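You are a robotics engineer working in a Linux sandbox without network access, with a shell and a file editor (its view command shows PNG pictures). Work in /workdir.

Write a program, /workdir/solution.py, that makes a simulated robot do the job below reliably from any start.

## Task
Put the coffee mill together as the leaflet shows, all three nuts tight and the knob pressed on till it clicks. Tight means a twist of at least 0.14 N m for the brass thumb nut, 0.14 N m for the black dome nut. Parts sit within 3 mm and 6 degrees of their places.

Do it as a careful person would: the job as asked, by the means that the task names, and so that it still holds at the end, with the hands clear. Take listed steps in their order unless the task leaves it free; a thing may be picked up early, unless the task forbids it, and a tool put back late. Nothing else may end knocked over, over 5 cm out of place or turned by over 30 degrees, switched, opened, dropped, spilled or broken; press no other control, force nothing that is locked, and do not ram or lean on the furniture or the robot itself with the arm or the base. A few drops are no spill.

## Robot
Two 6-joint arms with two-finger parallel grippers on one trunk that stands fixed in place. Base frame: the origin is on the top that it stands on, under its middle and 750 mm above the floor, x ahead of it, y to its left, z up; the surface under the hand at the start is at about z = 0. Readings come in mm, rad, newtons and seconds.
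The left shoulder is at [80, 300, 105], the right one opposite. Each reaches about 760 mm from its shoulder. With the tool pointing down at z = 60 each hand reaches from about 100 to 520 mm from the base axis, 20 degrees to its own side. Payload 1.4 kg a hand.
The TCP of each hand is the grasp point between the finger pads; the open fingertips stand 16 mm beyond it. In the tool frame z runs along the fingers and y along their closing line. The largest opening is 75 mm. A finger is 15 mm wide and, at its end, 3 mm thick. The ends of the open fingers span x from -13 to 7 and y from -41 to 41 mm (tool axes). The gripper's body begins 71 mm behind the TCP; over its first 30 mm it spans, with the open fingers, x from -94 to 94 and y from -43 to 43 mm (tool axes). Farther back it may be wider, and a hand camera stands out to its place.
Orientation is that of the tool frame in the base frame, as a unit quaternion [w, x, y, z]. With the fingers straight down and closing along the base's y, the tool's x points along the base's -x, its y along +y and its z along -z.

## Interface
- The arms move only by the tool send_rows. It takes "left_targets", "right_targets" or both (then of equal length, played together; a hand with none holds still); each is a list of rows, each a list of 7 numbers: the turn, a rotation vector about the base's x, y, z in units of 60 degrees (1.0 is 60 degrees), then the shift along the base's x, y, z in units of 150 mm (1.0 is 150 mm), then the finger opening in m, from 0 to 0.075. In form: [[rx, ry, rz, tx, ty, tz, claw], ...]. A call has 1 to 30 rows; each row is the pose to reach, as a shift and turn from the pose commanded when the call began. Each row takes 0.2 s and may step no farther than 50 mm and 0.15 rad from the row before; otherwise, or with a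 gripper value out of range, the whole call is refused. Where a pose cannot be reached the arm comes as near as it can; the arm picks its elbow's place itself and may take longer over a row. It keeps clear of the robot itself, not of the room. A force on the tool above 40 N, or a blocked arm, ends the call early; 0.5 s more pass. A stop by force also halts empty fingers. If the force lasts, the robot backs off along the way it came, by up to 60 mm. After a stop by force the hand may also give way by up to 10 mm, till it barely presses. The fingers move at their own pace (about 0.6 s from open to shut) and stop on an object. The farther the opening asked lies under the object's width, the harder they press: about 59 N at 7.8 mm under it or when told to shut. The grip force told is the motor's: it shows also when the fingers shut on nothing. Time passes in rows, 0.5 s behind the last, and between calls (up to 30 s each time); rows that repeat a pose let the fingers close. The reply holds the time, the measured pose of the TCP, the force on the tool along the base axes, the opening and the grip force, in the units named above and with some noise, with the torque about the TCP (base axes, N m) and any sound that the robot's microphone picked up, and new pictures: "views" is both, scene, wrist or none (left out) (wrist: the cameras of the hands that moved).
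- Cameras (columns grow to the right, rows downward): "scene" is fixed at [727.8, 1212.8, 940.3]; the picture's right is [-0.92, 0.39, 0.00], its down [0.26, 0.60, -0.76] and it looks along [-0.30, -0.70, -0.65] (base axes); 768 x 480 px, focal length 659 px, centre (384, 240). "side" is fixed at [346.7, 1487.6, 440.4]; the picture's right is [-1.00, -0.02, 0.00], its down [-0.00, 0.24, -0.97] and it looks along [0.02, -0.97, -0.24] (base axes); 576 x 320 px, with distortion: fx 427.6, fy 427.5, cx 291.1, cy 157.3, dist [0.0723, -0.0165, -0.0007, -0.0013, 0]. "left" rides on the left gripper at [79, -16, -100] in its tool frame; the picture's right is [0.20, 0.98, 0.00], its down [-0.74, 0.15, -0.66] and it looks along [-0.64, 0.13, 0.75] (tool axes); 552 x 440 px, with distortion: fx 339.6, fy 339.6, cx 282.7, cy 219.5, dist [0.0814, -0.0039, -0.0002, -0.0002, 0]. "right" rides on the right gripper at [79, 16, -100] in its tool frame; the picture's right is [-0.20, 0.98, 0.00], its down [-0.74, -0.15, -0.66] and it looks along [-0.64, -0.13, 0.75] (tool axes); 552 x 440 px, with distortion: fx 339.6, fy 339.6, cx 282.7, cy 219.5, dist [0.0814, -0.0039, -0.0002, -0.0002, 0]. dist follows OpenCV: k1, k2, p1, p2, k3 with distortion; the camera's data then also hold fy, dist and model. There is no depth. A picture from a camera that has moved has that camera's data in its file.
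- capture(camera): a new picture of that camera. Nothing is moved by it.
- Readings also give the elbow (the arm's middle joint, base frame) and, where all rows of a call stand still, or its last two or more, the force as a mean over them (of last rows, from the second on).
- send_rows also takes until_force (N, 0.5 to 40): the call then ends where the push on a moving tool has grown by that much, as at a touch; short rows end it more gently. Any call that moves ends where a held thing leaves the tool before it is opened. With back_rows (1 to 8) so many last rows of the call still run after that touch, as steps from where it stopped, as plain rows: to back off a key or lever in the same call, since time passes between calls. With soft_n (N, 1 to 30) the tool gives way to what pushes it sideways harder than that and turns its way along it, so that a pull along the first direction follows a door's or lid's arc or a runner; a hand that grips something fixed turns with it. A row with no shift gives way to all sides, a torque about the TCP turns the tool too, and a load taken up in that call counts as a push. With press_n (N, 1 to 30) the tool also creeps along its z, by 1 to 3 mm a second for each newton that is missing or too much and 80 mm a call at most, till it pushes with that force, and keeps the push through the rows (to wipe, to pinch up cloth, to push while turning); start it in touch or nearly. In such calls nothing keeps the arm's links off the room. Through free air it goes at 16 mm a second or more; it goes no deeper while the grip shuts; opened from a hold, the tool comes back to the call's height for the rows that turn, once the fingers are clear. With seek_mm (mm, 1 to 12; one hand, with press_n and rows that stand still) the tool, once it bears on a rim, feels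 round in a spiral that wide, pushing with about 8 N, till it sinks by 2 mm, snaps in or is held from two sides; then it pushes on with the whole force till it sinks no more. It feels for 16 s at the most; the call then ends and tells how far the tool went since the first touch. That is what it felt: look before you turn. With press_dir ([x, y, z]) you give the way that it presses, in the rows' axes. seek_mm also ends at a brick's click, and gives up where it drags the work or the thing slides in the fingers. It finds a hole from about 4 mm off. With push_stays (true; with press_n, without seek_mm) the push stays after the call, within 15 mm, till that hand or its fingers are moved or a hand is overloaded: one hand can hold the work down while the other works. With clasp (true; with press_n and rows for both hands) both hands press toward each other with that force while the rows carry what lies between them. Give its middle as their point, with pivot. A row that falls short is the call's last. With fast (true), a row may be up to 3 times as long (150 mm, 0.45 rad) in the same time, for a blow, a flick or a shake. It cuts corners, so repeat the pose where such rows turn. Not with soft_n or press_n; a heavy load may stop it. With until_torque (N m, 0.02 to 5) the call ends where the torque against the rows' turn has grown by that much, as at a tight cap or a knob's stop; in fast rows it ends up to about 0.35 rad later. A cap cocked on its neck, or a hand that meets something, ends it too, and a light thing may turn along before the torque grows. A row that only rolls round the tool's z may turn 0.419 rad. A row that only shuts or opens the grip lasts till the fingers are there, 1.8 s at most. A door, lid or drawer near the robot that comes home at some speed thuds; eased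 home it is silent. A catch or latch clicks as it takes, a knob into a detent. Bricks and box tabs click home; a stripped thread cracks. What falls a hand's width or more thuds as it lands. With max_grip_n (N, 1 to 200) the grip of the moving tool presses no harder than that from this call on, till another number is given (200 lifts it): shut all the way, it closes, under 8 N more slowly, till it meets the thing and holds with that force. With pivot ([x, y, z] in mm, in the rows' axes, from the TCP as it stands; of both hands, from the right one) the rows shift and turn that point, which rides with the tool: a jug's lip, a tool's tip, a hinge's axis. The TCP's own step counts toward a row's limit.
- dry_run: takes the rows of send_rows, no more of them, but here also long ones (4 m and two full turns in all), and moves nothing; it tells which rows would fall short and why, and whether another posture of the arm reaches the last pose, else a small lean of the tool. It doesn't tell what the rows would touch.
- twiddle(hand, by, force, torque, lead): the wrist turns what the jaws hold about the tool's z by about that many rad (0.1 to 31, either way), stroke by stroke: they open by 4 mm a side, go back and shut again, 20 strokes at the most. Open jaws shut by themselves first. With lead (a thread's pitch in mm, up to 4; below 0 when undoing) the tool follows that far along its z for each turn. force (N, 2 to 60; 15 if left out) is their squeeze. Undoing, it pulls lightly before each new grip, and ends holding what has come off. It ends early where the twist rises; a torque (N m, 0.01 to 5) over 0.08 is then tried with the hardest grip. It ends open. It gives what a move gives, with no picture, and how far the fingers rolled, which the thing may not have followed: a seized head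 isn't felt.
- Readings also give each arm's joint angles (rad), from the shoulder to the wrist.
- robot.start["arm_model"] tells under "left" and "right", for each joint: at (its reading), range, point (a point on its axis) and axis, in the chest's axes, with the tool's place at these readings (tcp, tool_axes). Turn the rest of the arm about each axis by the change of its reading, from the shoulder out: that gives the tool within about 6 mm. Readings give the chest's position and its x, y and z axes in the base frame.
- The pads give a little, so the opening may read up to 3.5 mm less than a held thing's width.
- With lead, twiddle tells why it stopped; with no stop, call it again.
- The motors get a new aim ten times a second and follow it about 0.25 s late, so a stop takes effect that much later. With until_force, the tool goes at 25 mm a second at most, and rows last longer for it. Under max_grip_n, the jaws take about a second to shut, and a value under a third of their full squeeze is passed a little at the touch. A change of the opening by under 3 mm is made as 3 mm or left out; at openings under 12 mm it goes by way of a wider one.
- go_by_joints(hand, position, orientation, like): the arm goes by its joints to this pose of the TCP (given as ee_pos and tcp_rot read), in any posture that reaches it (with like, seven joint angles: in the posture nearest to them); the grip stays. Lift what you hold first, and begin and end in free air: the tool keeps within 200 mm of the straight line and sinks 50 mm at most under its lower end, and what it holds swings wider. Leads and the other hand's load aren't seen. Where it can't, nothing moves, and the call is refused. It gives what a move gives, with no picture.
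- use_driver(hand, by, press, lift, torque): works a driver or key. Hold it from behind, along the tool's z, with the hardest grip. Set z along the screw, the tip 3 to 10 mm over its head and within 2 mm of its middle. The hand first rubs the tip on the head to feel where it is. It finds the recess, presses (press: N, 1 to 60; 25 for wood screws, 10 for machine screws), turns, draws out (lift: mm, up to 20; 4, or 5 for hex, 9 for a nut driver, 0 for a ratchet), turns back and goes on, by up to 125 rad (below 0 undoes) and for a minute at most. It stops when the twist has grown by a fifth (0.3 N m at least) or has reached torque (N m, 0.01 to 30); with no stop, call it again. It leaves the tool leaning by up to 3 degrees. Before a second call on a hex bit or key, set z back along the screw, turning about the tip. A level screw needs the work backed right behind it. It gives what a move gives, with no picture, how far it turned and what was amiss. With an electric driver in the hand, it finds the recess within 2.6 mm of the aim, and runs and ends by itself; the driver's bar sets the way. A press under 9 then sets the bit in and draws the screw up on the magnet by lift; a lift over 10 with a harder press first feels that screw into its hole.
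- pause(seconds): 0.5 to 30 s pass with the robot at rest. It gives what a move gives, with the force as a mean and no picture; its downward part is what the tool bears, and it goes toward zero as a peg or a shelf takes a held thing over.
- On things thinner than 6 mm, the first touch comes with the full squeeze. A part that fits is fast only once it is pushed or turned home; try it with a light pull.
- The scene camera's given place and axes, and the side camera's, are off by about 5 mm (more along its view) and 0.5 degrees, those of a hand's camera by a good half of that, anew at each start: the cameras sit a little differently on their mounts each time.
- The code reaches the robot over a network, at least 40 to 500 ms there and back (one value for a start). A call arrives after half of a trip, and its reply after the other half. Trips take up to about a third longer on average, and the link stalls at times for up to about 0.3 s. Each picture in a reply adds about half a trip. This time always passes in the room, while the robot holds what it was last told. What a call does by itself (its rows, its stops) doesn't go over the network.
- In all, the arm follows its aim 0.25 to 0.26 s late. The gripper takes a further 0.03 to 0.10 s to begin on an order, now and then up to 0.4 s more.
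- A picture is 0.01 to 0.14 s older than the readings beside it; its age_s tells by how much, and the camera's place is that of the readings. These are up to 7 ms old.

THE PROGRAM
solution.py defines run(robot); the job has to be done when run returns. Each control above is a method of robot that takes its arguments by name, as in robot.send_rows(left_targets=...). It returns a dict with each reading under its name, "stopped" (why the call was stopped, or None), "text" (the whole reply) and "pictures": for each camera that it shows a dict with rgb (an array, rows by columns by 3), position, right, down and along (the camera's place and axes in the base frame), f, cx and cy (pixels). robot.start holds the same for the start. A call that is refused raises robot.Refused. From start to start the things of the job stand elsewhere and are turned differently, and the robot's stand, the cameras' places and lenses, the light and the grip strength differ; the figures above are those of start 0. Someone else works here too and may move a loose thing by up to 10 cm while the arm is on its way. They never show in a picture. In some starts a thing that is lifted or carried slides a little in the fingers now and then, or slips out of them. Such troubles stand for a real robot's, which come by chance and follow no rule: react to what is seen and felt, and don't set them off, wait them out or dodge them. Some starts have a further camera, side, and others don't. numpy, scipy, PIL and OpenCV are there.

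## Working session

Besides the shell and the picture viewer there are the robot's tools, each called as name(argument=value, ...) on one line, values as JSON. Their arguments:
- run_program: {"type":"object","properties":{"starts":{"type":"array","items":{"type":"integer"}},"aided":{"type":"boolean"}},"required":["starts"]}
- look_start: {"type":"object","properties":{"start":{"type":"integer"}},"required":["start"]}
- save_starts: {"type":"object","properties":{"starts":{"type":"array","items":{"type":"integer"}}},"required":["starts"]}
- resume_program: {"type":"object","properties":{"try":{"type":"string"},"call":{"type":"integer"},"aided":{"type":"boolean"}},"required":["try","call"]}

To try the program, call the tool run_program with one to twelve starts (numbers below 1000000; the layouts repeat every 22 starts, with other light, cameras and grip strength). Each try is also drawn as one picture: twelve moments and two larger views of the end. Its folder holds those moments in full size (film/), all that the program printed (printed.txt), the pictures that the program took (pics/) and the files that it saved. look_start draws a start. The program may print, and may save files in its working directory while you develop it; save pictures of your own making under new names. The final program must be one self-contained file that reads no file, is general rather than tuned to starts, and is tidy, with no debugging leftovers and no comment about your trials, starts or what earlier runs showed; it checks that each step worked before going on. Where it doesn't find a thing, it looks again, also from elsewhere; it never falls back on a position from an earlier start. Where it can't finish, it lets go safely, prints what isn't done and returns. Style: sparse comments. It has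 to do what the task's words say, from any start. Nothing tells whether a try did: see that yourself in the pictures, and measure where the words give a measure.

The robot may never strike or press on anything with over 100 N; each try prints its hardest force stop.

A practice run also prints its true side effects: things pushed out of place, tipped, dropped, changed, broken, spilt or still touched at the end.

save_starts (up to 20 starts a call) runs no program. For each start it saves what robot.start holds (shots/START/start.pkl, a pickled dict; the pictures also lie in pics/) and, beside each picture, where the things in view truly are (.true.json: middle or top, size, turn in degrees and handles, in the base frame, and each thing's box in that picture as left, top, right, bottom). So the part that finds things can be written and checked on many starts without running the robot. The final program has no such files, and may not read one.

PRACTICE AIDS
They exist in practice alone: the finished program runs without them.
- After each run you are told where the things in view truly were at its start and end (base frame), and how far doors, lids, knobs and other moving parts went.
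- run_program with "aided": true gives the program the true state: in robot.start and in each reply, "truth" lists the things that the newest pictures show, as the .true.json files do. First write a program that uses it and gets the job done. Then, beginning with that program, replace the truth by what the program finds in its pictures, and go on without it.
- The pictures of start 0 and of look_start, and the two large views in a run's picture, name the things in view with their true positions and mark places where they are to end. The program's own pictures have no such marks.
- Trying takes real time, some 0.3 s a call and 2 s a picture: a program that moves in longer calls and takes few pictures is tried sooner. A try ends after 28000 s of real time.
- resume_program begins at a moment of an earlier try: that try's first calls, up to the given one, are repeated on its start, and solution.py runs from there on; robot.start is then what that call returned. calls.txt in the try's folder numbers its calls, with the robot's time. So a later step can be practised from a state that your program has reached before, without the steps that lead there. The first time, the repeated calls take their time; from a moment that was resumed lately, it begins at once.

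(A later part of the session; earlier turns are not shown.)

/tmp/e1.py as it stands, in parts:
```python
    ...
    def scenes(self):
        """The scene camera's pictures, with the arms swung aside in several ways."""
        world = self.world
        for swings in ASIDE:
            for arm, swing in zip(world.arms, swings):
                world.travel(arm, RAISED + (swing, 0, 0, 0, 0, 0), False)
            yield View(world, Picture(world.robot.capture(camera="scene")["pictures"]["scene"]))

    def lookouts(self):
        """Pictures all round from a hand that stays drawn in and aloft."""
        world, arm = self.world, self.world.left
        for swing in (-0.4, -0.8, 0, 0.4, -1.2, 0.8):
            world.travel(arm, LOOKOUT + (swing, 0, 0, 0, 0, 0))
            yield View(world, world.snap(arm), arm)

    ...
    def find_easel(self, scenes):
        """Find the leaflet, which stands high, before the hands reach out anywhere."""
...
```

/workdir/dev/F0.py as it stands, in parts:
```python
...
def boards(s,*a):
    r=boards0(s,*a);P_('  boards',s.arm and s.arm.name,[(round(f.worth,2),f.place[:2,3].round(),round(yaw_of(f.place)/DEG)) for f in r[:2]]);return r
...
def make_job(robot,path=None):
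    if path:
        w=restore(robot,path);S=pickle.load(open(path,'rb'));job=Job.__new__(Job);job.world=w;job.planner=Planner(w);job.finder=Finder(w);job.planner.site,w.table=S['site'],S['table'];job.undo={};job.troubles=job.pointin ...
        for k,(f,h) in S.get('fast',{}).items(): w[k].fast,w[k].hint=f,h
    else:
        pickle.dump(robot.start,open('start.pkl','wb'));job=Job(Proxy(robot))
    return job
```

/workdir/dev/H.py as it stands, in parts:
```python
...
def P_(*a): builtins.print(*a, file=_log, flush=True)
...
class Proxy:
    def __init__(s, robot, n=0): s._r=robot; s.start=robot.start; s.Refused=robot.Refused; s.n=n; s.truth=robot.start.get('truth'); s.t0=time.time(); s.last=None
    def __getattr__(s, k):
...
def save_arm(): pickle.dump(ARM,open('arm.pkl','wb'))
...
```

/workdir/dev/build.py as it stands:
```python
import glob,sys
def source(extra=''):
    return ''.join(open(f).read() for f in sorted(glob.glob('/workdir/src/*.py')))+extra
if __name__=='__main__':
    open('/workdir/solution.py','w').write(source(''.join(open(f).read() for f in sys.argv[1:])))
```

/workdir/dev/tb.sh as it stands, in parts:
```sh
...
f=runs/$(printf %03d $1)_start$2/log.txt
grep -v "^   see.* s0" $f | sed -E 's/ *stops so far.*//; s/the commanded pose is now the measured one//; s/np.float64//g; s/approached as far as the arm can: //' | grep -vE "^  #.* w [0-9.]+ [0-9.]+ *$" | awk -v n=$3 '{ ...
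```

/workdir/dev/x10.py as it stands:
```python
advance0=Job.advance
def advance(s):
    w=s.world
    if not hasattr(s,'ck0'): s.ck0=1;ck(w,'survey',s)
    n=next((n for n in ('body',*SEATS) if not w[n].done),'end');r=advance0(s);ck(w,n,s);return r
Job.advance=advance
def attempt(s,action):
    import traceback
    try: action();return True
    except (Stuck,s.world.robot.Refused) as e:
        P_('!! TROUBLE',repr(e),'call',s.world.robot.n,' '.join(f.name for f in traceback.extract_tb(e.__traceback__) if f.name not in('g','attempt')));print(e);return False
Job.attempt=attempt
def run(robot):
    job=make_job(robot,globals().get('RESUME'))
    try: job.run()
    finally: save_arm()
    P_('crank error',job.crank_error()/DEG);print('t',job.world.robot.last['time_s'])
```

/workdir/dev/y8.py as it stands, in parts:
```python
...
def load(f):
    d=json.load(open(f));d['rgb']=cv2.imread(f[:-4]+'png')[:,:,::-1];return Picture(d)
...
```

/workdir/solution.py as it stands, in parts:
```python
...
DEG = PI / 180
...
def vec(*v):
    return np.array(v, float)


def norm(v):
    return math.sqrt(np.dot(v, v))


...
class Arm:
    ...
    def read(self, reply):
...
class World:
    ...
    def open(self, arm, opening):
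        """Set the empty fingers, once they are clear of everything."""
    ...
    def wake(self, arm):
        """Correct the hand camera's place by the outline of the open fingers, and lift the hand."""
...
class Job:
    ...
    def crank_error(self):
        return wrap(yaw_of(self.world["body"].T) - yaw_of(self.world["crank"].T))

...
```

```bash
cd /workdir; cat > dev/x14.py <<'E'
CKS=['032_start305/ck_dome','032_start290/ck_nut1','032_start295/ck_dome']
def run(robot):
    if robot.start.get('time_s',0)<1:
        job=make_job(robot);w=job.world
        for a in w.arms: w.wake(a)
        job.finder.find_easel(job.finder.scenes())
        for v in job.finder.lookouts(): v.boards(w['easel'],job.finder.centre,560,8)
        save_arm();return
    def far(p):
        q=pickle.load(open('/workdir/runs/'+p+'.pkl','rb'))['arms'][0][0];j=robot.start['left_joint angles']
        return norm(q[:4]-vec(-j[0],j[1],j[3],j[4]))
    p=min(CKS,key=far);P_(p,far(p));job=make_job(robot,'/workdir/runs/'+p+'.pkl');w=job.world
    if 'nut' in p:
        adv=job.advance;job.advance=lambda:not w['nut 2'].done and adv()
    try: job.run()
    finally: save_arm()
    P_('crank error',job.crank_error()/DEG)
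E
python dev/build.py dev/H.py dev/F0.py dev/x10.py dev/x14.py; python -c "import ast;ast.parse(open('solution.py').read())"; grep -E "CK dome" runs/032_start{305,295}/log.txt
```

```text
runs/032_start305/log.txt:== CK dome call 624 t 1442.5 real 3576
runs/032_start295/log.txt:== CK dome call 825 t 1861.6 real 4620
```

resume_program(try="032_start305", call=624, aided=true)

```text
start 305: the program crashed; ended at 1443 s after 0 calls; force stops 0; side effects: none; picture: runs/033_start305/film.png
truly, at the start (base frame, mm): coffee mill body middle [360.0, 249.0, 47.0], turned -149.0 degrees; grounds drawer middle [362.0, 473.0, 21.0], turned -48.0 degrees; ring burr middle [140.0, 53.0, 11.0], turned 121.0 degrees; burr spindle middle [268.0, 92.0, 63.0], turned -171.0 degrees; copper hopper middle [687.0, 371.0, 23.0], turned 24.0 degrees; hopper lid middle [141.0, -99.0, 7.0], turned -148.0 degrees; grind wheel middle [81.0, 102.0, 5.0], turned -17.0 degrees; steel crank middle [169.0, 343.0, 12.0], turned 176.0 degrees; brass thumb nut middle [544.0, 531.0, 8.0], turned -171.0 degrees; brass thumb nut middle [561.0, 330.0, 8.0], turned -29.0 degrees; black dome nut middle [-34.0, 125.0, 10.0], turned -109.0 degrees; crank knob middle [797.0, 528.0, 13.0], turned -25.0 degrees; leaflet middle [513.0, 63.0, 133.0], turned -140.0 degrees; spindle block middle [268.0, 92.0, 7.0], turned -171.0 degrees
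truly, at the end (base frame, mm): coffee mill body middle [361.0, 249.0, 47.0], turned -149.0 degrees; grounds drawer middle [347.0, 273.0, 31.0], turned -149.0 degrees; ring burr middle [359.0, 250.0, 73.0], turned -149.0 degrees; burr spindle middle [360.0, 249.0, 111.0], turned -33.0 degrees; copper hopper middle [360.0, 249.0, 99.0], turned 31.0 degrees; hopper lid middle [360.0, 249.0, 129.0], turned -85.0 degrees; grind wheel middle [360.0, 249.0, 141.0], turned 24.0 degrees; steel crank middle [347.0, 209.0, 158.0], turned -108.0 degrees; brass thumb nut middle [342.0, 180.0, 89.0], turned 109.0 degrees; brass thumb nut middle [378.0, 320.0, 89.0], turned -40.0 degrees; black dome nut middle [360.0, 248.0, 164.0], turned -42.0 degrees; crank knob middle [686.0, 529.0, 13.0], turned 20.0 degrees; leaflet middle [513.0, 63.0, 133.0], turned -140.0 degrees; spindle block middle [267.0, 93.0, 7.0], turned -171.0 degrees
Traceback (most recent call last):
  File "solution.py", line 3173, in run
    try: job.run()
         ~~~~~~~^^
  File "solution.py", line 2976, in run
    if self.attempt(self.work) or self.troubles > 6:
       ~~~~~~~~~~~~^^^^^^^^^^^
  File "solution.py", line 3150, in attempt
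    try: action();return True
         ~~~~~~^^
  File "solution.py", line 2969, in work
    while self.advance():
          ~~~~~~~~~~~~^^
  File "solution.py", line 3145, in advance
    if not hasattr(s,'ck0'): s.ck0=1;ck(w,'survey',s)
                                     ~~^^^^^^^^^^^^^^
  File "solution.py", line 3134, in ck
    pickle.dump(S,open('ck_%s.pkl'%name.replace(' ',''),'wb'));save_arm(); P_('== CK',name,'call',w.robot.n,'t',w.robot.last['time_s'],'real %.0f'%(time.time()-w.robot.t0))
                                                                                                                ~~~~~~~~~~~~^^^^^^^^^^
TypeError: 'NoneType' object is not subscriptable
```

resume_program(try="032_start290", call=294, aided=true)

```text
start 290: the program crashed; ended at 709 s after 0 calls; force stops 1, the hardest at 40 N; side effects: none; picture: runs/034_start290/film.png
truly, at the start (base frame, mm): coffee mill body middle [224.0, 349.0, 47.0], turned -79.0 degrees; grounds drawer middle [164.0, 546.0, 21.0], turned 91.0 degrees; ring burr middle [-6.0, 101.0, 11.0], turned -131.0 degrees; burr spindle middle [144.0, 178.0, 63.0], turned -94.0 degrees; copper hopper middle [241.0, 719.0, 23.0], turned 14.0 degrees; hopper lid middle [362.0, 5.0, 7.0], turned -62.0 degrees; grind wheel middle [384.0, 114.0, 5.0], turned 79.0 degrees; steel crank middle [237.0, 106.0, 12.0], turned -178.0 degrees; brass thumb nut middle [360.0, 541.0, 8.0], turned -50.0 degrees; brass thumb nut middle [439.0, 595.0, 8.0], turned -44.0 degrees; black dome nut middle [359.0, 242.0, 10.0], turned 169.0 degrees; crank knob middle [474.0, 520.0, 13.0], turned 11.0 degrees; ring shelf middle [341.0, -320.0, 6.0], turned -90.0 degrees; leaflet middle [549.0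, 258.0, 133.0], turned -95.0 degrees; wooden pillar middle [228.0, -330.0, 60.0], turned -90.0 degrees; wooden pillar middle [228.0, -380.0, 60.0], turned -90.0 degrees
truly, at the end (base frame, mm): coffee mill body middle [304.0, 366.0, 47.0], turned -15.0 degrees; grounds drawer middle [297.0, 339.0, 31.0], turned -15.0 degrees; ring burr middle [304.0, 365.0, 73.0], turned -16.0 degrees; burr spindle middle [304.0, 365.0, 111.0], turned -15.0 degrees; copper hopper middle [303.0, 364.0, 99.0], turned -16.0 degrees; hopper lid middle [362.0, 5.0, 7.0], turned -62.0 degrees; grind wheel middle [384.0, 114.0, 5.0], turned 79.0 degrees; steel crank middle [237.0, 106.0, 12.0], turned -178.0 degrees; brass thumb nut middle [360.0, 541.0, 8.0], turned -50.0 degrees; brass thumb nut middle [366.0, 401.0, 89.0], turned -87.0 degrees; black dome nut middle [359.0, 242.0, 10.0], turned 169.0 degrees; crank knob middle [474.0, 520.0, 13.0], turned 11.0 degrees; leaflet middle [549.0, 258.0, 133.0], turned -95.0 degrees; wooden pillar middle [228.0, -380.0, 60.0], turned -90.0 degrees; wooden pillar middle [228.0, -330.0, 60.0], turned -90.0 degrees; wooden pillar middle [176.0, -330.0, 60.0], turned -90.0 degrees
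Traceback (most recent call last):
  File "solution.py", line 3173, in run
    try: job.run()
         ~~~~~~~^^
  File "solution.py", line 2976, in run
    if self.attempt(self.work) or self.troubles > 6:
       ~~~~~~~~~~~~^^^^^^^^^^^
  File "solution.py", line 3150, in attempt
    try: action();return True
         ~~~~~~^^
  File "solution.py", line 2969, in work
    while self.advance():
          ~~~~~~~~~~~~^^
  File "solution.py", line 3172, in <lambda>
    adv=job.advance;job.advance=lambda:not w['nut 2'].done and adv()
                                                               ~~~^^
  File "solution.py", line 3145, in advance
    if not hasattr(s,'ck0'): s.ck0=1;ck(w,'survey',s)
                                     ~~^^^^^^^^^^^^^^
  File "solution.py", line 3134, in ck
    pickle.dump(S,open('ck_%s.pkl'%name.replace(' ',''),'wb'));save_arm(); P_('== CK',name,'call',w.robot.n,'t',w.robot.last['time_s'],'real %.0f'%(time.time()-w.robot.t0))
                                                                                                                ~~~~~~~~~~~~^^^^^^^^^^
TypeError: 'NoneType' object is not subscriptable
```

run_program(starts=[289,266], aided=true)

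```text
start 289: the program ran to its end; ended at 59 s after 28 calls; force stops 0; side effects: none; picture: runs/035_start289/film.png
truly, at the start (base frame, mm): coffee mill body middle [282.0, 364.0, 47.0], turned -11.0 degrees; grounds drawer middle [365.0, 145.0, 21.0], turned 54.0 degrees; ring burr middle [201.0, 138.0, 11.0], turned -145.0 degrees; burr spindle middle [115.0, 86.0, 63.0], turned -163.0 degrees; copper hopper middle [411.0, 560.0, 23.0], turned 111.0 degrees; hopper lid middle [-94.0, 75.0, 7.0], turned 134.0 degrees; grind wheel middle [311.0, 24.0, 5.0], turned -104.0 degrees; steel crank middle [242.0, -61.0, 12.0], turned -135.0 degrees; brass thumb nut middle [454.0, 394.0, 8.0], turned 147.0 degrees; brass thumb nut middle [226.0, 228.0, 8.0], turned -44.0 degrees; black dome nut middle [37.0, 132.0, 10.0], turned 118.0 degrees; crank knob middle [593.0, 490.0, 13.0], turned -92.0 degrees; leaflet middle [458.0, -35.0, 133.0], turned -136.0 degrees; spindle block middle [115.0, 86.0, 7.0], turned -163.0 degrees
truly, at the end (base frame, mm): coffee mill body middle [282.0, 364.0, 47.0], turned -11.0 degrees; grounds drawer middle [365.0, 145.0, 21.0], turned 54.0 degrees; ring burr middle [201.0, 138.0, 11.0], turned -145.0 degrees; burr spindle middle [115.0, 86.0, 63.0], turned -163.0 degrees; copper hopper middle [411.0, 560.0, 23.0], turned 111.0 degrees; hopper lid middle [-94.0, 75.0, 7.0], turned 134.0 degrees; grind wheel middle [311.0, 24.0, 5.0], turned -104.0 degrees; steel crank middle [242.0, -61.0, 12.0], turned -135.0 degrees; brass thumb nut middle [454.0, 394.0, 8.0], turned 147.0 degrees; black dome nut middle [37.0, 132.0, 10.0], turned 118.0 degrees; crank knob middle [593.0, 490.0, 13.0], turned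 -92.0 degrees; spindle block middle [115.0, 86.0, 7.0], turned -163.0 degrees

start 266: the program ran to its end; ended at 62 s after 28 calls; force stops 0; side effects: none; picture: runs/035_start266/film.png
truly, at the start (base frame, mm): coffee mill body middle [387.0, 228.0, 47.0], turned -42.0 degrees; grounds drawer middle [258.0, 473.0, 21.0], turned -17.0 degrees; ring burr middle [96.0, 101.0, 11.0], turned -137.0 degrees; burr spindle middle [240.0, 168.0, 63.0], turned -126.0 degrees; copper hopper middle [669.0, 577.0, 23.0], turned 126.0 degrees; hopper lid middle [173.0, -49.0, 7.0], turned 123.0 degrees; grind wheel middle [-3.0, 228.0, 5.0], turned -61.0 degrees; steel crank middle [116.0, 407.0, 12.0], turned 155.0 degrees; brass thumb nut middle [480.0, 448.0, 8.0], turned -71.0 degrees; brass thumb nut middle [701.0, 433.0, 8.0], turned -168.0 degrees; black dome nut middle [313.0, 142.0, 10.0], turned -20.0 degrees; crank knob middle [508.0, 295.0, 13.0], turned 133.0 degrees; leaflet middle [598.0, 88.0, 133.0], turned -128.0 degrees; spindle block middle [240.0, 168.0, 7.0], turned -126.0 degrees
truly, at the end (base frame, mm): coffee mill body middle [387.0, 228.0, 47.0], turned -42.0 degrees; grounds drawer middle [258.0, 473.0, 21.0], turned -17.0 degrees; ring burr middle [96.0, 101.0, 11.0], turned -137.0 degrees; burr spindle middle [240.0, 168.0, 63.0], turned -126.0 degrees; copper hopper middle [669.0, 577.0, 23.0], turned 126.0 degrees; hopper lid middle [173.0, -49.0, 7.0], turned 123.0 degrees; grind wheel middle [-3.0, 228.0, 5.0], turned -61.0 degrees; steel crank middle [116.0, 407.0, 12.0], turned 155.0 degrees; brass thumb nut middle [480.0, 448.0, 8.0], turned -71.0 degrees; brass thumb nut middle [701.0, 433.0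, 8.0], turned -168.0 degrees; black dome nut middle [313.0, 142.0, 10.0], turned -20.0 degrees; spindle block middle [240.0, 168.0, 7.0], turned -126.0 degrees
```

```bash
cd /workdir; sed -i 's/s.t0=time.time(); s.last=None/s.t0=time.time(); s.last=robot.start/' dev/H.py; python dev/build.py dev/H.py dev/F0.py dev/x10.py dev/x14.py; for s in 289 266; do sed 's/np.float64//g; s/array//g' runs/035_start$s/log.txt | cut -c1-160; done
```

```text
  boards None [(np.float32(0.14), ([713., 293.]), -143), (np.float32(0.14), ([799., 351.]), -138)]
  boards None [((0.19), ([344., 378.]), -23), ((0.14), ([316., 370.]), -23)]
  boards None [(np.float32(0.3), ([857., 493.]), -28), (np.float32(0.26), ([853., 487.]), -25)]
  boards left [((0.91), ([462., -44.]), -136), ((0.9), ([462., -44.]), -136)]
  note ('easel', 'worth 0.91', ([461., -38., 131.]), 'yaw -136 tilt 0', (([ 3., -3., -2.]), -136.0, 0))
  boards left [((0.92), ([459., -38.]), -136), ((0.82), ([475., -44.]), -136)]
  boards left [((0.91), ([458., -41.]), -137), ((0.8), ([471., -46.]), -136)]
  boards left [((0.59), ([460., -44.]), -134), ((0.35), ([429., -31.]), -145)]
  boards left [((0.31), ([724., 691.]), -52), ((0.29), ([743., 673.]), -53)]
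  boards left [((0.9), ([457., -44.]), -137), ((0.84), ([457., -44.]), -137)]
  boards left [((0.48), ([145., 712.]), 45), ((0.46), ([146., 715.]), 45)]
  boards None [(np.float32(0.71), ([627.,  96.]), -131), (np.float32(0.69), ([629.,  97.]), -131)]
  boards None [(np.float32(0.73), ([639.,  97.]), -130), (np.float32(0.73), ([650.,  98.]), -130)]
  boards None [(np.float32(0.69), ([640.,  97.]), -131), (np.float32(0.68), ([640.,  97.]), -130)]
  boards left [((1.12), ([608.,  90.]), -130), ((1.11), ([608.,  90.]), -130)]
  note ('easel', 'worth 1.12', ([602.,  82., 131.]), 'yaw -130 tilt 0', (([ 4., -6., -2.]), -128.0, 0))
  boards left [((1.13), ([602.,  83.]), -130), ((1.1), ([607.,  78.]), -130)]
  boards left [((1.01), ([605.,  79.]), -130), ((0.95), ([605.,  75.]), -131)]
  boards left [((0.59), ([591.,  89.]), -131), ((0.54), ([593.,  92.]), -133)]
  boards left [((0.4), ([909., 633.]), -49), ((0.39), ([910., 634.]), -48)]
  boards left [((0.68), ([607.,  74.]), -130), ((0.67), ([607.,  74.]), -130)]
  boards left [((0.18), ([674., 739.]), -24), ((0.17), ([702., 705.]), -45)]
```

resume_program(try="032_start305", call=624, aided=true)

```text
start 305: the program ran to its end; ended at 1632 s after 103 calls; force stops 0; side effects: none; picture: runs/036_start305/film.png
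truly, at the start (base frame, mm): coffee mill body middle [360.0, 249.0, 47.0], turned -149.0 degrees; grounds drawer middle [362.0, 473.0, 21.0], turned -48.0 degrees; ring burr middle [140.0, 53.0, 11.0], turned 121.0 degrees; burr spindle middle [268.0, 92.0, 63.0], turned -171.0 degrees; copper hopper middle [687.0, 371.0, 23.0], turned 24.0 degrees; hopper lid middle [141.0, -99.0, 7.0], turned -148.0 degrees; grind wheel middle [81.0, 102.0, 5.0], turned -17.0 degrees; steel crank middle [169.0, 343.0, 12.0], turned 176.0 degrees; brass thumb nut middle [544.0, 531.0, 8.0], turned -171.0 degrees; brass thumb nut middle [561.0, 330.0, 8.0], turned -29.0 degrees; black dome nut middle [-34.0, 125.0, 10.0], turned -109.0 degrees; crank knob middle [797.0, 528.0, 13.0], turned -25.0 degrees; leaflet middle [513.0, 63.0, 133.0], turned -140.0 degrees; spindle block middle [268.0, 92.0, 7.0], turned -171.0 degrees
truly, at the end (base frame, mm): coffee mill body middle [361.0, 249.0, 47.0], turned -149.0 degrees; grounds drawer middle [347.0, 273.0, 31.0], turned -149.0 degrees; copper hopper middle [360.0, 249.0, 99.0], turned 31.0 degrees; hopper lid middle [360.0, 249.0, 129.0], turned -85.0 degrees; grind wheel middle [360.0, 249.0, 141.0], turned 24.0 degrees; steel crank middle [324.0, 227.0, 157.0], turned -148.0 degrees; brass thumb nut middle [342.0, 180.0, 89.0], turned 109.0 degrees; brass thumb nut middle [378.0, 320.0, 89.0], turned -40.0 degrees; black dome nut middle [359.0, 248.0, 164.0], turned -82.0 degrees; crank knob middle [286.0, 204.0, 173.0], turned -139.0 degrees
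The mill is put together.
```

resume_program(try="032_start290", call=294, aided=true)

```text
start 290: the program ran to its end; ended at 954 s after 101 calls; force stops 0; side effects: none; picture: runs/037_start290/film.png
truly, at the start (base frame, mm): coffee mill body middle [224.0, 349.0, 47.0], turned -79.0 degrees; grounds drawer middle [164.0, 546.0, 21.0], turned 91.0 degrees; ring burr middle [-6.0, 101.0, 11.0], turned -131.0 degrees; burr spindle middle [144.0, 178.0, 63.0], turned -94.0 degrees; copper hopper middle [241.0, 719.0, 23.0], turned 14.0 degrees; hopper lid middle [362.0, 5.0, 7.0], turned -62.0 degrees; grind wheel middle [384.0, 114.0, 5.0], turned 79.0 degrees; steel crank middle [237.0, 106.0, 12.0], turned -178.0 degrees; brass thumb nut middle [360.0, 541.0, 8.0], turned -50.0 degrees; brass thumb nut middle [439.0, 595.0, 8.0], turned -44.0 degrees; black dome nut middle [359.0, 242.0, 10.0], turned 169.0 degrees; crank knob middle [474.0, 520.0, 13.0], turned 11.0 degrees; ring shelf middle [341.0, -320.0, 6.0], turned -90.0 degrees; leaflet middle [549.0, 258.0, 133.0], turned -95.0 degrees; wooden pillar middle [228.0, -330.0, 60.0], turned -90.0 degrees; wooden pillar middle [228.0, -380.0, 60.0], turned -90.0 degrees
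truly, at the end (base frame, mm): coffee mill body middle [304.0, 366.0, 47.0], turned -15.0 degrees; grounds drawer middle [297.0, 339.0, 31.0], turned -15.0 degrees; burr spindle middle [304.0, 365.0, 111.0], turned -15.0 degrees; copper hopper middle [303.0, 364.0, 99.0], turned -16.0 degrees; hopper lid middle [362.0, 5.0, 7.0], turned -62.0 degrees; grind wheel middle [384.0, 114.0, 5.0], turned 79.0 degrees; steel crank middle [237.0, 106.0, 12.0], turned -178.0 degrees; brass thumb nut middle [241.0, 329.0, 89.0], turned -72.0 degrees; brass thumb nut middle [366.0, 400.0, 89.0], turned -87.0 degrees; black dome nut middle [359.0, 242.0, 10.0], turned 169.0 degrees; crank knob middle [474.0, 520.0, 13.0], turned 11.0 degrees; wooden pillar middle [228.0, -380.0, 60.0], turned -90.0 degrees; wooden pillar middle [228.0, -330.0, 60.0], turned -90.0 degrees; wooden pillar middle [176.0, -330.0, 60.0], turned -90.0 degrees; peg board middle [202.0, -405.0, 15.0], turned -90.0 degrees; ring shelf middle [341.0, -320.0, 6.0], turned -90.0 degrees
Not in place: lid, wheel, crank, dome, knob
```

```bash
cd /workdir; sed 's/np.float64//g; s/array//g' runs/036_start305/log.txt | grep -vE "^  #.* w [0-9.]+ [0-9.]+ *$" | awk '/to_seat knob/{f=1} f' | grep -vE "see#.* (drawer|lid|wheel|nut|spindle|hopper|dome)" | cut -c1-170 | head -70; echo; sed 's/np.float64//g; s/array//g' runs/037_start290/log.txt | grep -vE "^  #.* w [0-9.]+ [0-9.]+ *$" | grep -vE "see#|stroke" | cut -c1-170 | head -30
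```

```text
  to_seat knob left w29 lean30 q[ 0.66  0.62  1.56  0.53 -0.8  -1.05]
   see#669 knob s0.76 p1.00 inn [ 0.7 -0.2  2.1  2.  -0.1 -0.3] 
   see#671 knob s0.83 p1.00 inn [-0.2  0.2  1.6  1.7 -0.  -0.3] 
   see#673 knob s0.76 p1.00 inn [-0.5  1.1  2.7  2.5  0.  -0.4] 
   see#679 knob s0.78 p0.73 inn [ 0.6  0.2  1.7 -0.2 -2.2 -0.4] 
   truth knob [506.0, 514.0, 57.0] 65.0 79 [34.0, 79.0] est-true [ 1.9 -3.8 -0.3] yaw 149.8 tilt 80.2
  take (True, 'knob', 27.0, 'level 21.2/22.0', 'call', 679, 't', 1542.5, None)
   see#681 knob s0.83 p0.71 inn [ 0.8 -0.2  0.3 -0.4 -1.   0.5] 
   see#681 body s0.68 p0.60 inn [-0.4 -0.5 -0.7 -0.3  0.1 -0.7] 
   see#681 crank s0.84 p0.53 inn [ 0.   0.5  2.3 -0.7 -1.8  0.1] 
   see#683 knob s0.84 p0.70 inn [-0.7  0.1  0.5  0.   1.8 -0. ] 
   see#683 body s0.66 p0.61 inn [-0.4 -0.1 -0.7  0.   0.1 -0.4] 
   see#683 crank s0.80 p0.52 inn [-0.4  0.2  1.2 -0.4 -1.  -0.4] 
   see#684 body s0.70 p0.54 inn [-0.5 -0.7 -2.5  0.3  0.   0. ] 
   see#684 crank s0.70 p0.90 inn [ 2.4  1.8  1.5 -0.4  2.4  0. ] 
   see#684 knob s0.78 p0.81 inn [ 2.4 -1.1  2.2 -0.8  0.6  2.8] 
  ACROSS knob (True, True) [-1.7  0.6 22.7  1.1 -0.2  0.6] -> [-1.3  1.8 26.  -1.   0.3  1.3] 685
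   see#687 knob s0.80 p0.73 inn [-0.6 -0.1 -0.4 -0.3  0.9 -0.1] 
   see#687 body s0.68 p0.57 inn [-0.4 -0.6 -1.4 -0.  -0.  -0. ] 
   see#687 crank s0.84 p0.52 inn [-0.6 -0.2  1.4 -0.  -1.3  0.5] 
  sink 11.3 [ 1.9 -1.2 14.2  0.  -0.6 -0.1] F[0.8 0.7 1.7]
   see#690 knob s0.79 p0.73 inn [-0.5 -0.1 -0.2 -0.2  1.  -0.3] 
   see#690 body s0.68 p0.57 inn [ 0.3 -0.  -1.5 -0.  -0.  -0.1] 
   see#690 crank s0.87 p0.54 inn [ 0.4  0.1  1.3 -0.1 -1.1  1.9] 
   see#692 knob s0.79 p0.73 inn [ 0.4 -0.4 -1.  -0.4 -1.1  0.1] 
   see#692 body s0.68 p0.57 inn [-0.1  0.1 -1.  -0.   0.  -0.2] 
   see#692 crank s0.86 p0.53 inn [ 0.3  0.1  1.5  0.3 -1.2  1.8] 
  peck (15.8, True, ([ 0.7, -1.2, 13. ,  0.1, -0.8, -0. ]))
  sink 6.0 [ 0.4 -0.9  5.6  0.1  0.   0.2] F[0.6 0.1 0.7]
   see#695 knob s0.80 p0.73 inn [-0.7 -0.1 -0.5 -0.2  1.3  0.2] 
   see#695 body s0.66 p0.58 inn [-0.5  0.1 -0.4 -0.1  0.  -0.2] 
   see#695 crank s0.84 p0.54 inn [ 0.2  0.   1.7 -0.4 -1.3  0.9] 
  #698 send t1585 n3 l [285.2, 200.0, 187.9] F [-0.5, 0.6, 12.5] T [0.2, -0.07, 0.04] w 27.0 52.8  heard: snap
  press (True, ([-0.4, -1.6,  2.2,  0.5, -0.2, -0.1]))
   see#703 body s0.68 p0.60 inn [-0.8 -0.6 -0.8 -0.2  0.1 -0. ] 
   see#703 crank s0.84 p0.46 inn [ 0.2 -0.2  1.3  0.2 -0.9 -0.1] 
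   see#703 knob s0.84 p0.99 inn [-0.3 -0.9  1.   1.5 -0.3 -0.3] 
   see#704 body s0.68 p0.61 inn [-0.3 -0.1 -1.2 -0.1 -0.  -0.1] 
   see#704 crank s0.83 p0.48 inn [ 0.2 -0.1  1.1  0.1 -1.   0.2] 
   see#704 block s0.78 p1.00 inn [-0.2  0.3 -0.6  0.   0.   0.6] 
   see#704 knob s0.84 p0.99 inn [-0.1 -0.   1.   0.1  0.2  0.1] 
   truth knob [289.0, 200.0, 173.0] -139.0 1 [152.0, 193.0] est-true [ 0.4 -3.7 -0. ] yaw -70.2 tilt 1.8
  seated (True, 'knob', ([ 1.04, -0.61,  0.13]), 'tilt 0.4', None)
== CK knob call 704 t 1591.0 real 176
   see#709 body s0.74 p0.15 inn [ 0.  -0.4 -2.   0.2  0.  -0.4] 
   see#709 crank s0.78 p0.61 inn [1.8 0.1 0.  1.6 0.4 0.4] 
   see#709 knob s0.73 p0.99 inn [-0.   0.1  2.2  0.3 -0.9  0.7] 
   see#711 knob s0.68 p1.00 inn [-0.2  0.3  0.9  0.2 -0.4  0.1] 
   see#713 knob s0.81 p1.00 inn [-0.4  0.3  0.2  0.3 -0.2  0.4] 
   see#725 body s0.70 p0.20 inn [-1.2 -1.5 -1.5 -0.1  0.1  0.3] 
   see#725 crank s0.78 p0.54 inn [ 1.   0.  -0.4  1.1  0.5  3.4] 
   see#725 knob s0.72 p0.99 inn [-0.2 -0.   0.5  0.4 -0.2  3. ] 
  point_crank -1.342060083273406
== CK end call 725 t 1623.6 real 220
== CK end call 725 t 1623.6 real 220
crank error -1.342060083273406

032_start290/ck_nut1 0.0009709593840162233
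== CK survey call 294 t 709.4 real 0
  to_seat nut 2 left w22 lean12 q[0.69 0.46 1.65 0.82 0.02 0.16]
   truth nut 2 [360.0, 541.0, 50.0] -50.0 0 [43.0, 58.0] est-true [ 2.8 14.   0.3] yaw -0.9 tilt 0.5
  take (True, 'nut 2', 20.7, 'level 4.0/4.5', 'call', 311, 't', 728.9, None)
  sink 8.0 [-0.2 -0.3  8.6  0.   0.  -0.1] F[0.3 0.4 1.3]
  sink 2.2 [ 0.2  0.2  7.   0.2 -0.4  0. ] F[-0.8  0.3  3.7]
  #380 send t930 n6 l [241.7, 326.1, 102.9] F [-0.7, 0.2, 0.0] T [0.12, -0.04, 0.02] w 20.4 12.9 stopped in row 6 (left hand): the torque grew by the amount asked; the co
  #383 send t935 n12 l [245.6, 327.3, 101.6] F [-1.4, 2.1, 0.6] T [-0.05, -0.24, -0.1] w 19.4 57.6 stopped in row 4 (left hand): the torque grew by the amount asked; the 
  #386 send t939 n12 l [245.8, 330.5, 101.0] F [-0.8, 0.7, -1.1] T [0.07, -0.16, -0.09] w 19.4 57.8 stopped in row 4 (left hand): the torque grew by the amount asked; the
  #389 send t944 n12 l [245.9, 330.6, 101.2] F [-0.8, 1.0, -0.3] T [0.05, -0.11, -0.04] w 19.2 58.2 stopped in row 4 (left hand): the torque grew by the amount asked; the
  tighten (True, 'nut 2', 'left', (-0.9135454576426009))
   truth nut 2 [241.0, 329.0, 89.0] -72.0 0 [81.0, 96.0] est-true [ 3.  13.  -0.9] yaw -15.2 tilt 0.3
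  seated (True, 'nut 2', ([0.01, 0.4 , 0.27]), 'tilt 0.3', None)
== CK nut 2 call 393 t 948.0 real 381
crank error 162.48961251061053
```

```bash
cd /workdir; ls; ls dev src 2>/dev/null; wc -l src/* dev/*.py | tail -60
```

```text
dev
log.txt
pics
runs
shots
solution.py
src
src_old1
start0
view
dev:
F0.py
H.py
O.py
S.py
V.py
X.py
__pycache__
b1.py
b2.py
b3.py
b4.py
b5.py
build.py
cal_11.pkl
cal_7.pkl
d1.py
d2.py
d3.py
d4.py
d5.py
e1.py
e2.py
e3.py
e4.py
e5.py
e6.py
ed.py
f1.py
f2.py
f3.py
g1.py
g10.py
g11.py
g12.py
g13.py
g2.py
g3.py
g4.py
g5.py
g6.py
g6.sh
g7.py
g8.py
g9.py
k1.py
k2.py
k3.py
k4.py
kin0.py
l2.py
layouts.py
lg.sh
lib0.py
lst.py
m1.py
m10.py
m2.pkl
m2.py
m3.pkl
m3.py
m4.py
m4_crank.pkl
m4_dome.pkl
m4_drawer.pkl
m4_hopper.pkl
m4_knob.pkl
m4_nut.pkl
m4_ring.pkl
m4_spindle.pkl
m4_wheel.pkl
m5.py
m6.py
m7.py
m8.py
m9.py
mem1.py
mem2.py
mon.sh
mont.py
p1.py
p2.py
p3.py
p4.py
pv.py
s1.py
s2.py
t1.py
t2.py
t_ik.py
tb.sh
v1.py
v2.py
v3.py
x1.py
x10.py
x11.py
x12.py
x13.py
x14.py
x2.py
x3.py
x4.py
x5.py
x6.py
x7.py
x8.py
x9.py
y1.py
y2.py
y3.py
y4.py
y5.py
y6.py
y7.py
y8.py
z1.py
z2.py
z3.py

src:
10_geom.py
20_solids.py
25_parts.py
30_vision.py
40_belief.py
50_arm.py
60_world.py
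70_search.py
75_planning.py
78_finder.py
80_handling.py
90_job.py
    15 dev/k2.py
    54 dev/k3.py
     9 dev/k4.py
    22 dev/kin0.py
    10 dev/l2.py
    26 dev/layouts.py
   129 dev/lib0.py
    10 dev/lst.py
     9 dev/m1.py
    16 dev/m10.py
    23 dev/m2.py
    20 dev/m3.py
    35 dev/m4.py
    12 dev/m5.py
    10 dev/m6.py
    27 dev/m7.py
    12 dev/m8.py
    11 dev/m9.py
    19 dev/mem1.py
     2 dev/mem2.py
    14 dev/mont.py
    43 dev/p1.py
    14 dev/p2.py
    17 dev/p3.py
    10 dev/p4.py
     8 dev/pv.py
    10 dev/s1.py
    14 dev/s2.py
    11 dev/t1.py
     8 dev/t2.py
    15 dev/t_ik.py
    12 dev/v1.py
    10 dev/v2.py
     7 dev/v3.py
    33 dev/x1.py
    17 dev/x10.py
    16 dev/x11.py
    11 dev/x12.py
     9 dev/x13.py
    17 dev/x14.py
    26 dev/x2.py
    17 dev/x3.py
    16 dev/x4.py
    33 dev/x5.py
    32 dev/x6.py
    18 dev/x7.py
    14 dev/x8.py
     7 dev/x9.py
    12 dev/y1.py
     7 dev/y2.py
    12 dev/y3.py
    45 dev/y4.py
     5 dev/y5.py
    23 dev/y6.py
    20 dev/y7.py
    14 dev/y8.py
    18 dev/z1.py
    14 dev/z2.py
    27 dev/z3.py
  4926 total
[ctx7] Programs run in this sandbox (4 GB): keep RSS < 250 MB or 12 starts at once die. /tmp/mon.txt = memory monitor (dev/mon.sh).
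```

```bash
cd /workdir; wc src/*; python dev/build.py dev/H.py dev/F0.py dev/x10.py; wc solution.py; cat dev/x10.py; cat dev/H.py | head -120; free -m; df -h /workdir | tail -1
```

```text
   145    477   3069 src/10_geom.py
   178   1240   8768 src/20_solids.py
    83    657   4684 src/25_parts.py
   220   1541  11066 src/30_vision.py
    82    348   2743 src/40_belief.py
   280   1763  13528 src/50_arm.py
   429   2809  22090 src/60_world.py
   185   1475  11518 src/70_search.py
   495   3861  29491 src/75_planning.py
   243   1489  12779 src/78_finder.py
   241   1389  11865 src/80_handling.py
   408   1719  17514 src/90_job.py
  2989  18768 149115 total
  3158  19401 160416 solution.py
advance0=Job.advance
def advance(s):
    w=s.world
    if not hasattr(s,'ck0'): s.ck0=1;ck(w,'survey',s)
    n=next((n for n in ('body',*SEATS) if not w[n].done),'end');r=advance0(s);ck(w,n,s);return r
Job.advance=advance
def attempt(s,action):
    import traceback
    try: action();return True
    except (Stuck,s.world.robot.Refused) as e:
        P_('!! TROUBLE',repr(e),'call',s.world.robot.n,' '.join(f.name for f in traceback.extract_tb(e.__traceback__) if f.name not in('g','attempt')));print(e);return False
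Job.attempt=attempt
def run(robot):
    job=make_job(robot,globals().get('RESUME'))
    try: job.run()
    finally: save_arm()
    P_('crank error',job.crank_error()/DEG);print('t',job.world.robot.last['time_s'])


# ================= dev harness
import pickle, time, os, builtins, sys
np.set_printoptions(precision=2, suppress=True, linewidth=220)
_log = open('log.txt', 'w')
def P_(*a): builtins.print(*a, file=_log, flush=True)
TRUE = {'coffee mill body':'body','grounds drawer':'drawer','ring burr':'ring','burr spindle':'spindle','copper hopper':'hopper','hopper lid':'lid','grind wheel':'wheel','steel crank':'crank','brass thumb nut':'nut','black dome nut':'dome','crank knob':'knob','leaflet':'easel','spindle block':'block'}
class Proxy:
    def __init__(s, robot, n=0): s._r=robot; s.start=robot.start; s.Refused=robot.Refused; s.n=n; s.truth=robot.start.get('truth'); s.t0=time.time(); s.last=robot.start
    def __getattr__(s, k):
        f=getattr(s._r,k)
        def g(**kw):
            r=f(**kw); s.n+=1
            if r.get('truth'): s.truth=r['truth']
            if k not in('capture','dry_run'):
                s.last=r; h='right' if 'right_targets' in kw and 'left_targets' not in kw else kw.get('hand','left')
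                extra=[l for l in r['text'].split('\n') if l!=r['stopped'] and not l.startswith(('stops so far','time_s','left_','right_','chest','left joints','right joints')) and l]
                if VERBOSE or extra or r['stopped']: P_('  #%d %s t%.0f n%d'%(s.n,k[:4],r.get('time_s',0),len(kw.get(h+'_targets',[]))),h[0],r.get(h+'_ee_pos'),'F',r.get(h+'_mean force',r.get(h+'_force')),'T',r.get(h+'_torque'),'w',r.get(h+'_width'),r.get(h+'_grip_force'),r['stopped'] or '',*extra)
            return r
        return g
VERBOSE=False
def f6(d): return np.asarray(d)*[1,1,1,57.3,57.3,57.3]
def draw_(pic, items, name):
    im=(255*(pic.rgb[:,:,::-1]/255.)**.7).astype('uint8'); im=cv2.resize(im,None,fx=2,fy=2,interpolation=cv2.INTER_CUBIC)
    for uv,c in items:
        for u,v in (uv+.5)*2-.5: cv2.circle(im,(int(round(u)),int(round(v))),0,c,-1)
    if pic.size[0]==552: im=im[::-1,::-1]
    os.makedirs('o',exist_ok=True); cv2.imwrite('o/%s.jpg'%name,im,[1,90])
LAST=[None]
locate0=locate
def locate(*a):
    LAST[0]=f=locate0(*a);return f
measure0=World.measure
def measure(self,pic,camera,thing,arm=None,*a,**k):
    if not hasattr(pic,'n'): pic.n=self.robot.n; pic.items=[]
    before=inv(camera().T)@thing.T; W0=thing.node.T; f=measure0(self,pic,camera,thing,arm,*a,**k); T=inv(camera().T)@thing.T
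    o=Outline(pic,thing.solid,T,self.screens(camera().T,arm,thing),1500)
    if len(o.P): pic.items.append((o.place(T)[0],(0,0,255) if f else (255,0,255))); draw_(pic,pic.items,'%04d'%pic.n)
    if f: P_('   see#%d'%pic.n,thing.name,'s%.2f p%.2f'%(f.score,f.part),'inn',f6(twist(before,f.T)).round(1),'MOVED' if f.moved else '')
    elif LAST[0]: P_('   see#%d'%pic.n,thing.name,'FAILED %.2f p%.2f'%(LAST[0].score,o.shown/o.whole),f6(twist(before,LAST[0].T)).round(1))
    return f
World.measure=measure
def bbox_mid(t): return apply(t.T,t.solid.middle)
def versus(w,*names):
    for n in names:
        t=w[n]; c=[x for x in w.robot.truth or [] if TRUE.get(x['name'])==n.split()[0]]
        if c:
            x=min(c,key=lambda x:norm(x['centre']-bbox_mid(t))); P_('   truth',n,x['centre'],x['yaw'],x['tilt'],x['foot_top_z'],'est-true',(bbox_mid(t)-x['centre']).round(1),'yaw %.1f tilt %.1f'%(yaw_of(t.T)/DEG,tilt_of(t.T)/DEG))
def true_pose(x,solid):
    R=rz(x['yaw']*DEG)
    if TRUE[x['name']]=='knob' and x['tilt']>45: R=R@rx(KNOB_SIGN*x['tilt']*DEG) if KNOB_AXIS=='x' else R@ry(KNOB_SIGN*x['tilt']*DEG)
    T=pose(x['centre']-R@solid.middle,R)
    if x['tilt']<5 and x['foot_top_z'][0]<1: T[2,3]=0
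    return T
KNOB_SIGN=1;KNOB_AXIS='y'
def seed(w,layout):
    sys.path.insert(0,'/workdir/dev'); import layouts; k=1
    for x in layouts.LAY[layout]:
        n=TRUE.get(x['name'])
        if n=='nut': n='nut %d'%k; k+=1
        if n: w[n].put(true_pose(x,w[n].solid),spread((1,1,.1),(.1,.1,1)))
    T=w['spindle'].T; w['block'].put(flat(T[0,3],T[1,3],yaw_of(T)),spread((1,1,.1),(.1,.1,1))); w['spindle'].put(pose((0,0,14)),spread((.4,.4,.1),(.5,.5,3)),w['block'],spread((.4,.4,.1),(.5,.5,3)))
def ck(w,name,job=None):
    S=dict(n=w.robot.n,cov=w.belief.cov,nodes=[(n.T,n.total) for n in w.belief.nodes],fixed=list(w.fixed),
      things={k:(t.parent and t.parent.name,t.known,t.done,t.slack) for k,t in w.things.items()},
      arms=[(a.q,a.aim,a.bias,a.visited,a.opening,a.held and a.held.name,(a.held_width,a.load)) for a in w.arms])
    pickle.dump(S,open('ck_%s.pkl'%name,'wb'));save_arm(); P_('== CK',name,'call',w.robot.n,'real %.0f'%(time.time()-w.robot.t0))
def restore(robot,path):
    S=pickle.load(open(path,'rb')); r=Proxy(robot,S['n']); st=pickle.load(open(os.path.dirname(path)+'/start.pkl','rb')); pickle.dump(st,open('start.pkl','wb'))
    r.start=st; w=World(r); w.belief.cov=S['cov'][:6*NODES,:6*NODES].copy()
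    for n,(T,x) in zip(w.belief.nodes,S['nodes']): n.T,n.total=T,x
    by={**w.things,'left':w.left,'right':w.right,None:None}
    for k,(p,kn,d,sl) in S['things'].items(): t=w[k]; t.parent,t.known,t.done,t.slack=by[p],kn,d,sl
    for a,(q,aim,b,v,o,h,g) in zip(w.arms,S['arms']):
        if 'left_ee_pos' in robot.start: a.read(robot.start)
        else: a.width=max(o,20)
        a.q,a.aim,a.bias,a.visited,a.opening,a.held,(a.held_width,a.load)=q,aim,b,v,o,by[h],g
    return w
def fresh(robot):
    pickle.dump(robot.start,open('start.pkl','wb')); return World(Proxy(robot))

ARM=[]
send0=Arm.send
def send(self,aims,*a,**k):
    q0,a0=self.q,self.aim;ok=send0(self,aims,*a,**k);ARM.append((self.robot.n,self.name,q0,a0,np.array(aims),self.q,ok,self.held and self.held.name,self.force,k));return ok
Arm.send=send
def save_arm(): pickle.dump(ARM,open('arm.pkl','wb'))
def layout_of(robot):
    sys.path.insert(0,'/workdir/dev'); import layouts
    b=[x for x in robot.start['truth'] if x['name']=='coffee mill body'][0]
    return min(range(22),key=lambda k:min(norm(np.subtract(x['centre'],b['centre'])) for x in layouts.LAY[k] if x['name']==b['name']))
               total        used        free      shared  buff/cache   available
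Mem:            3984         365        3630          13         224        3619
Swap:              0           0           0
/dev/vda        252G  6.5G   75G   8% /
```

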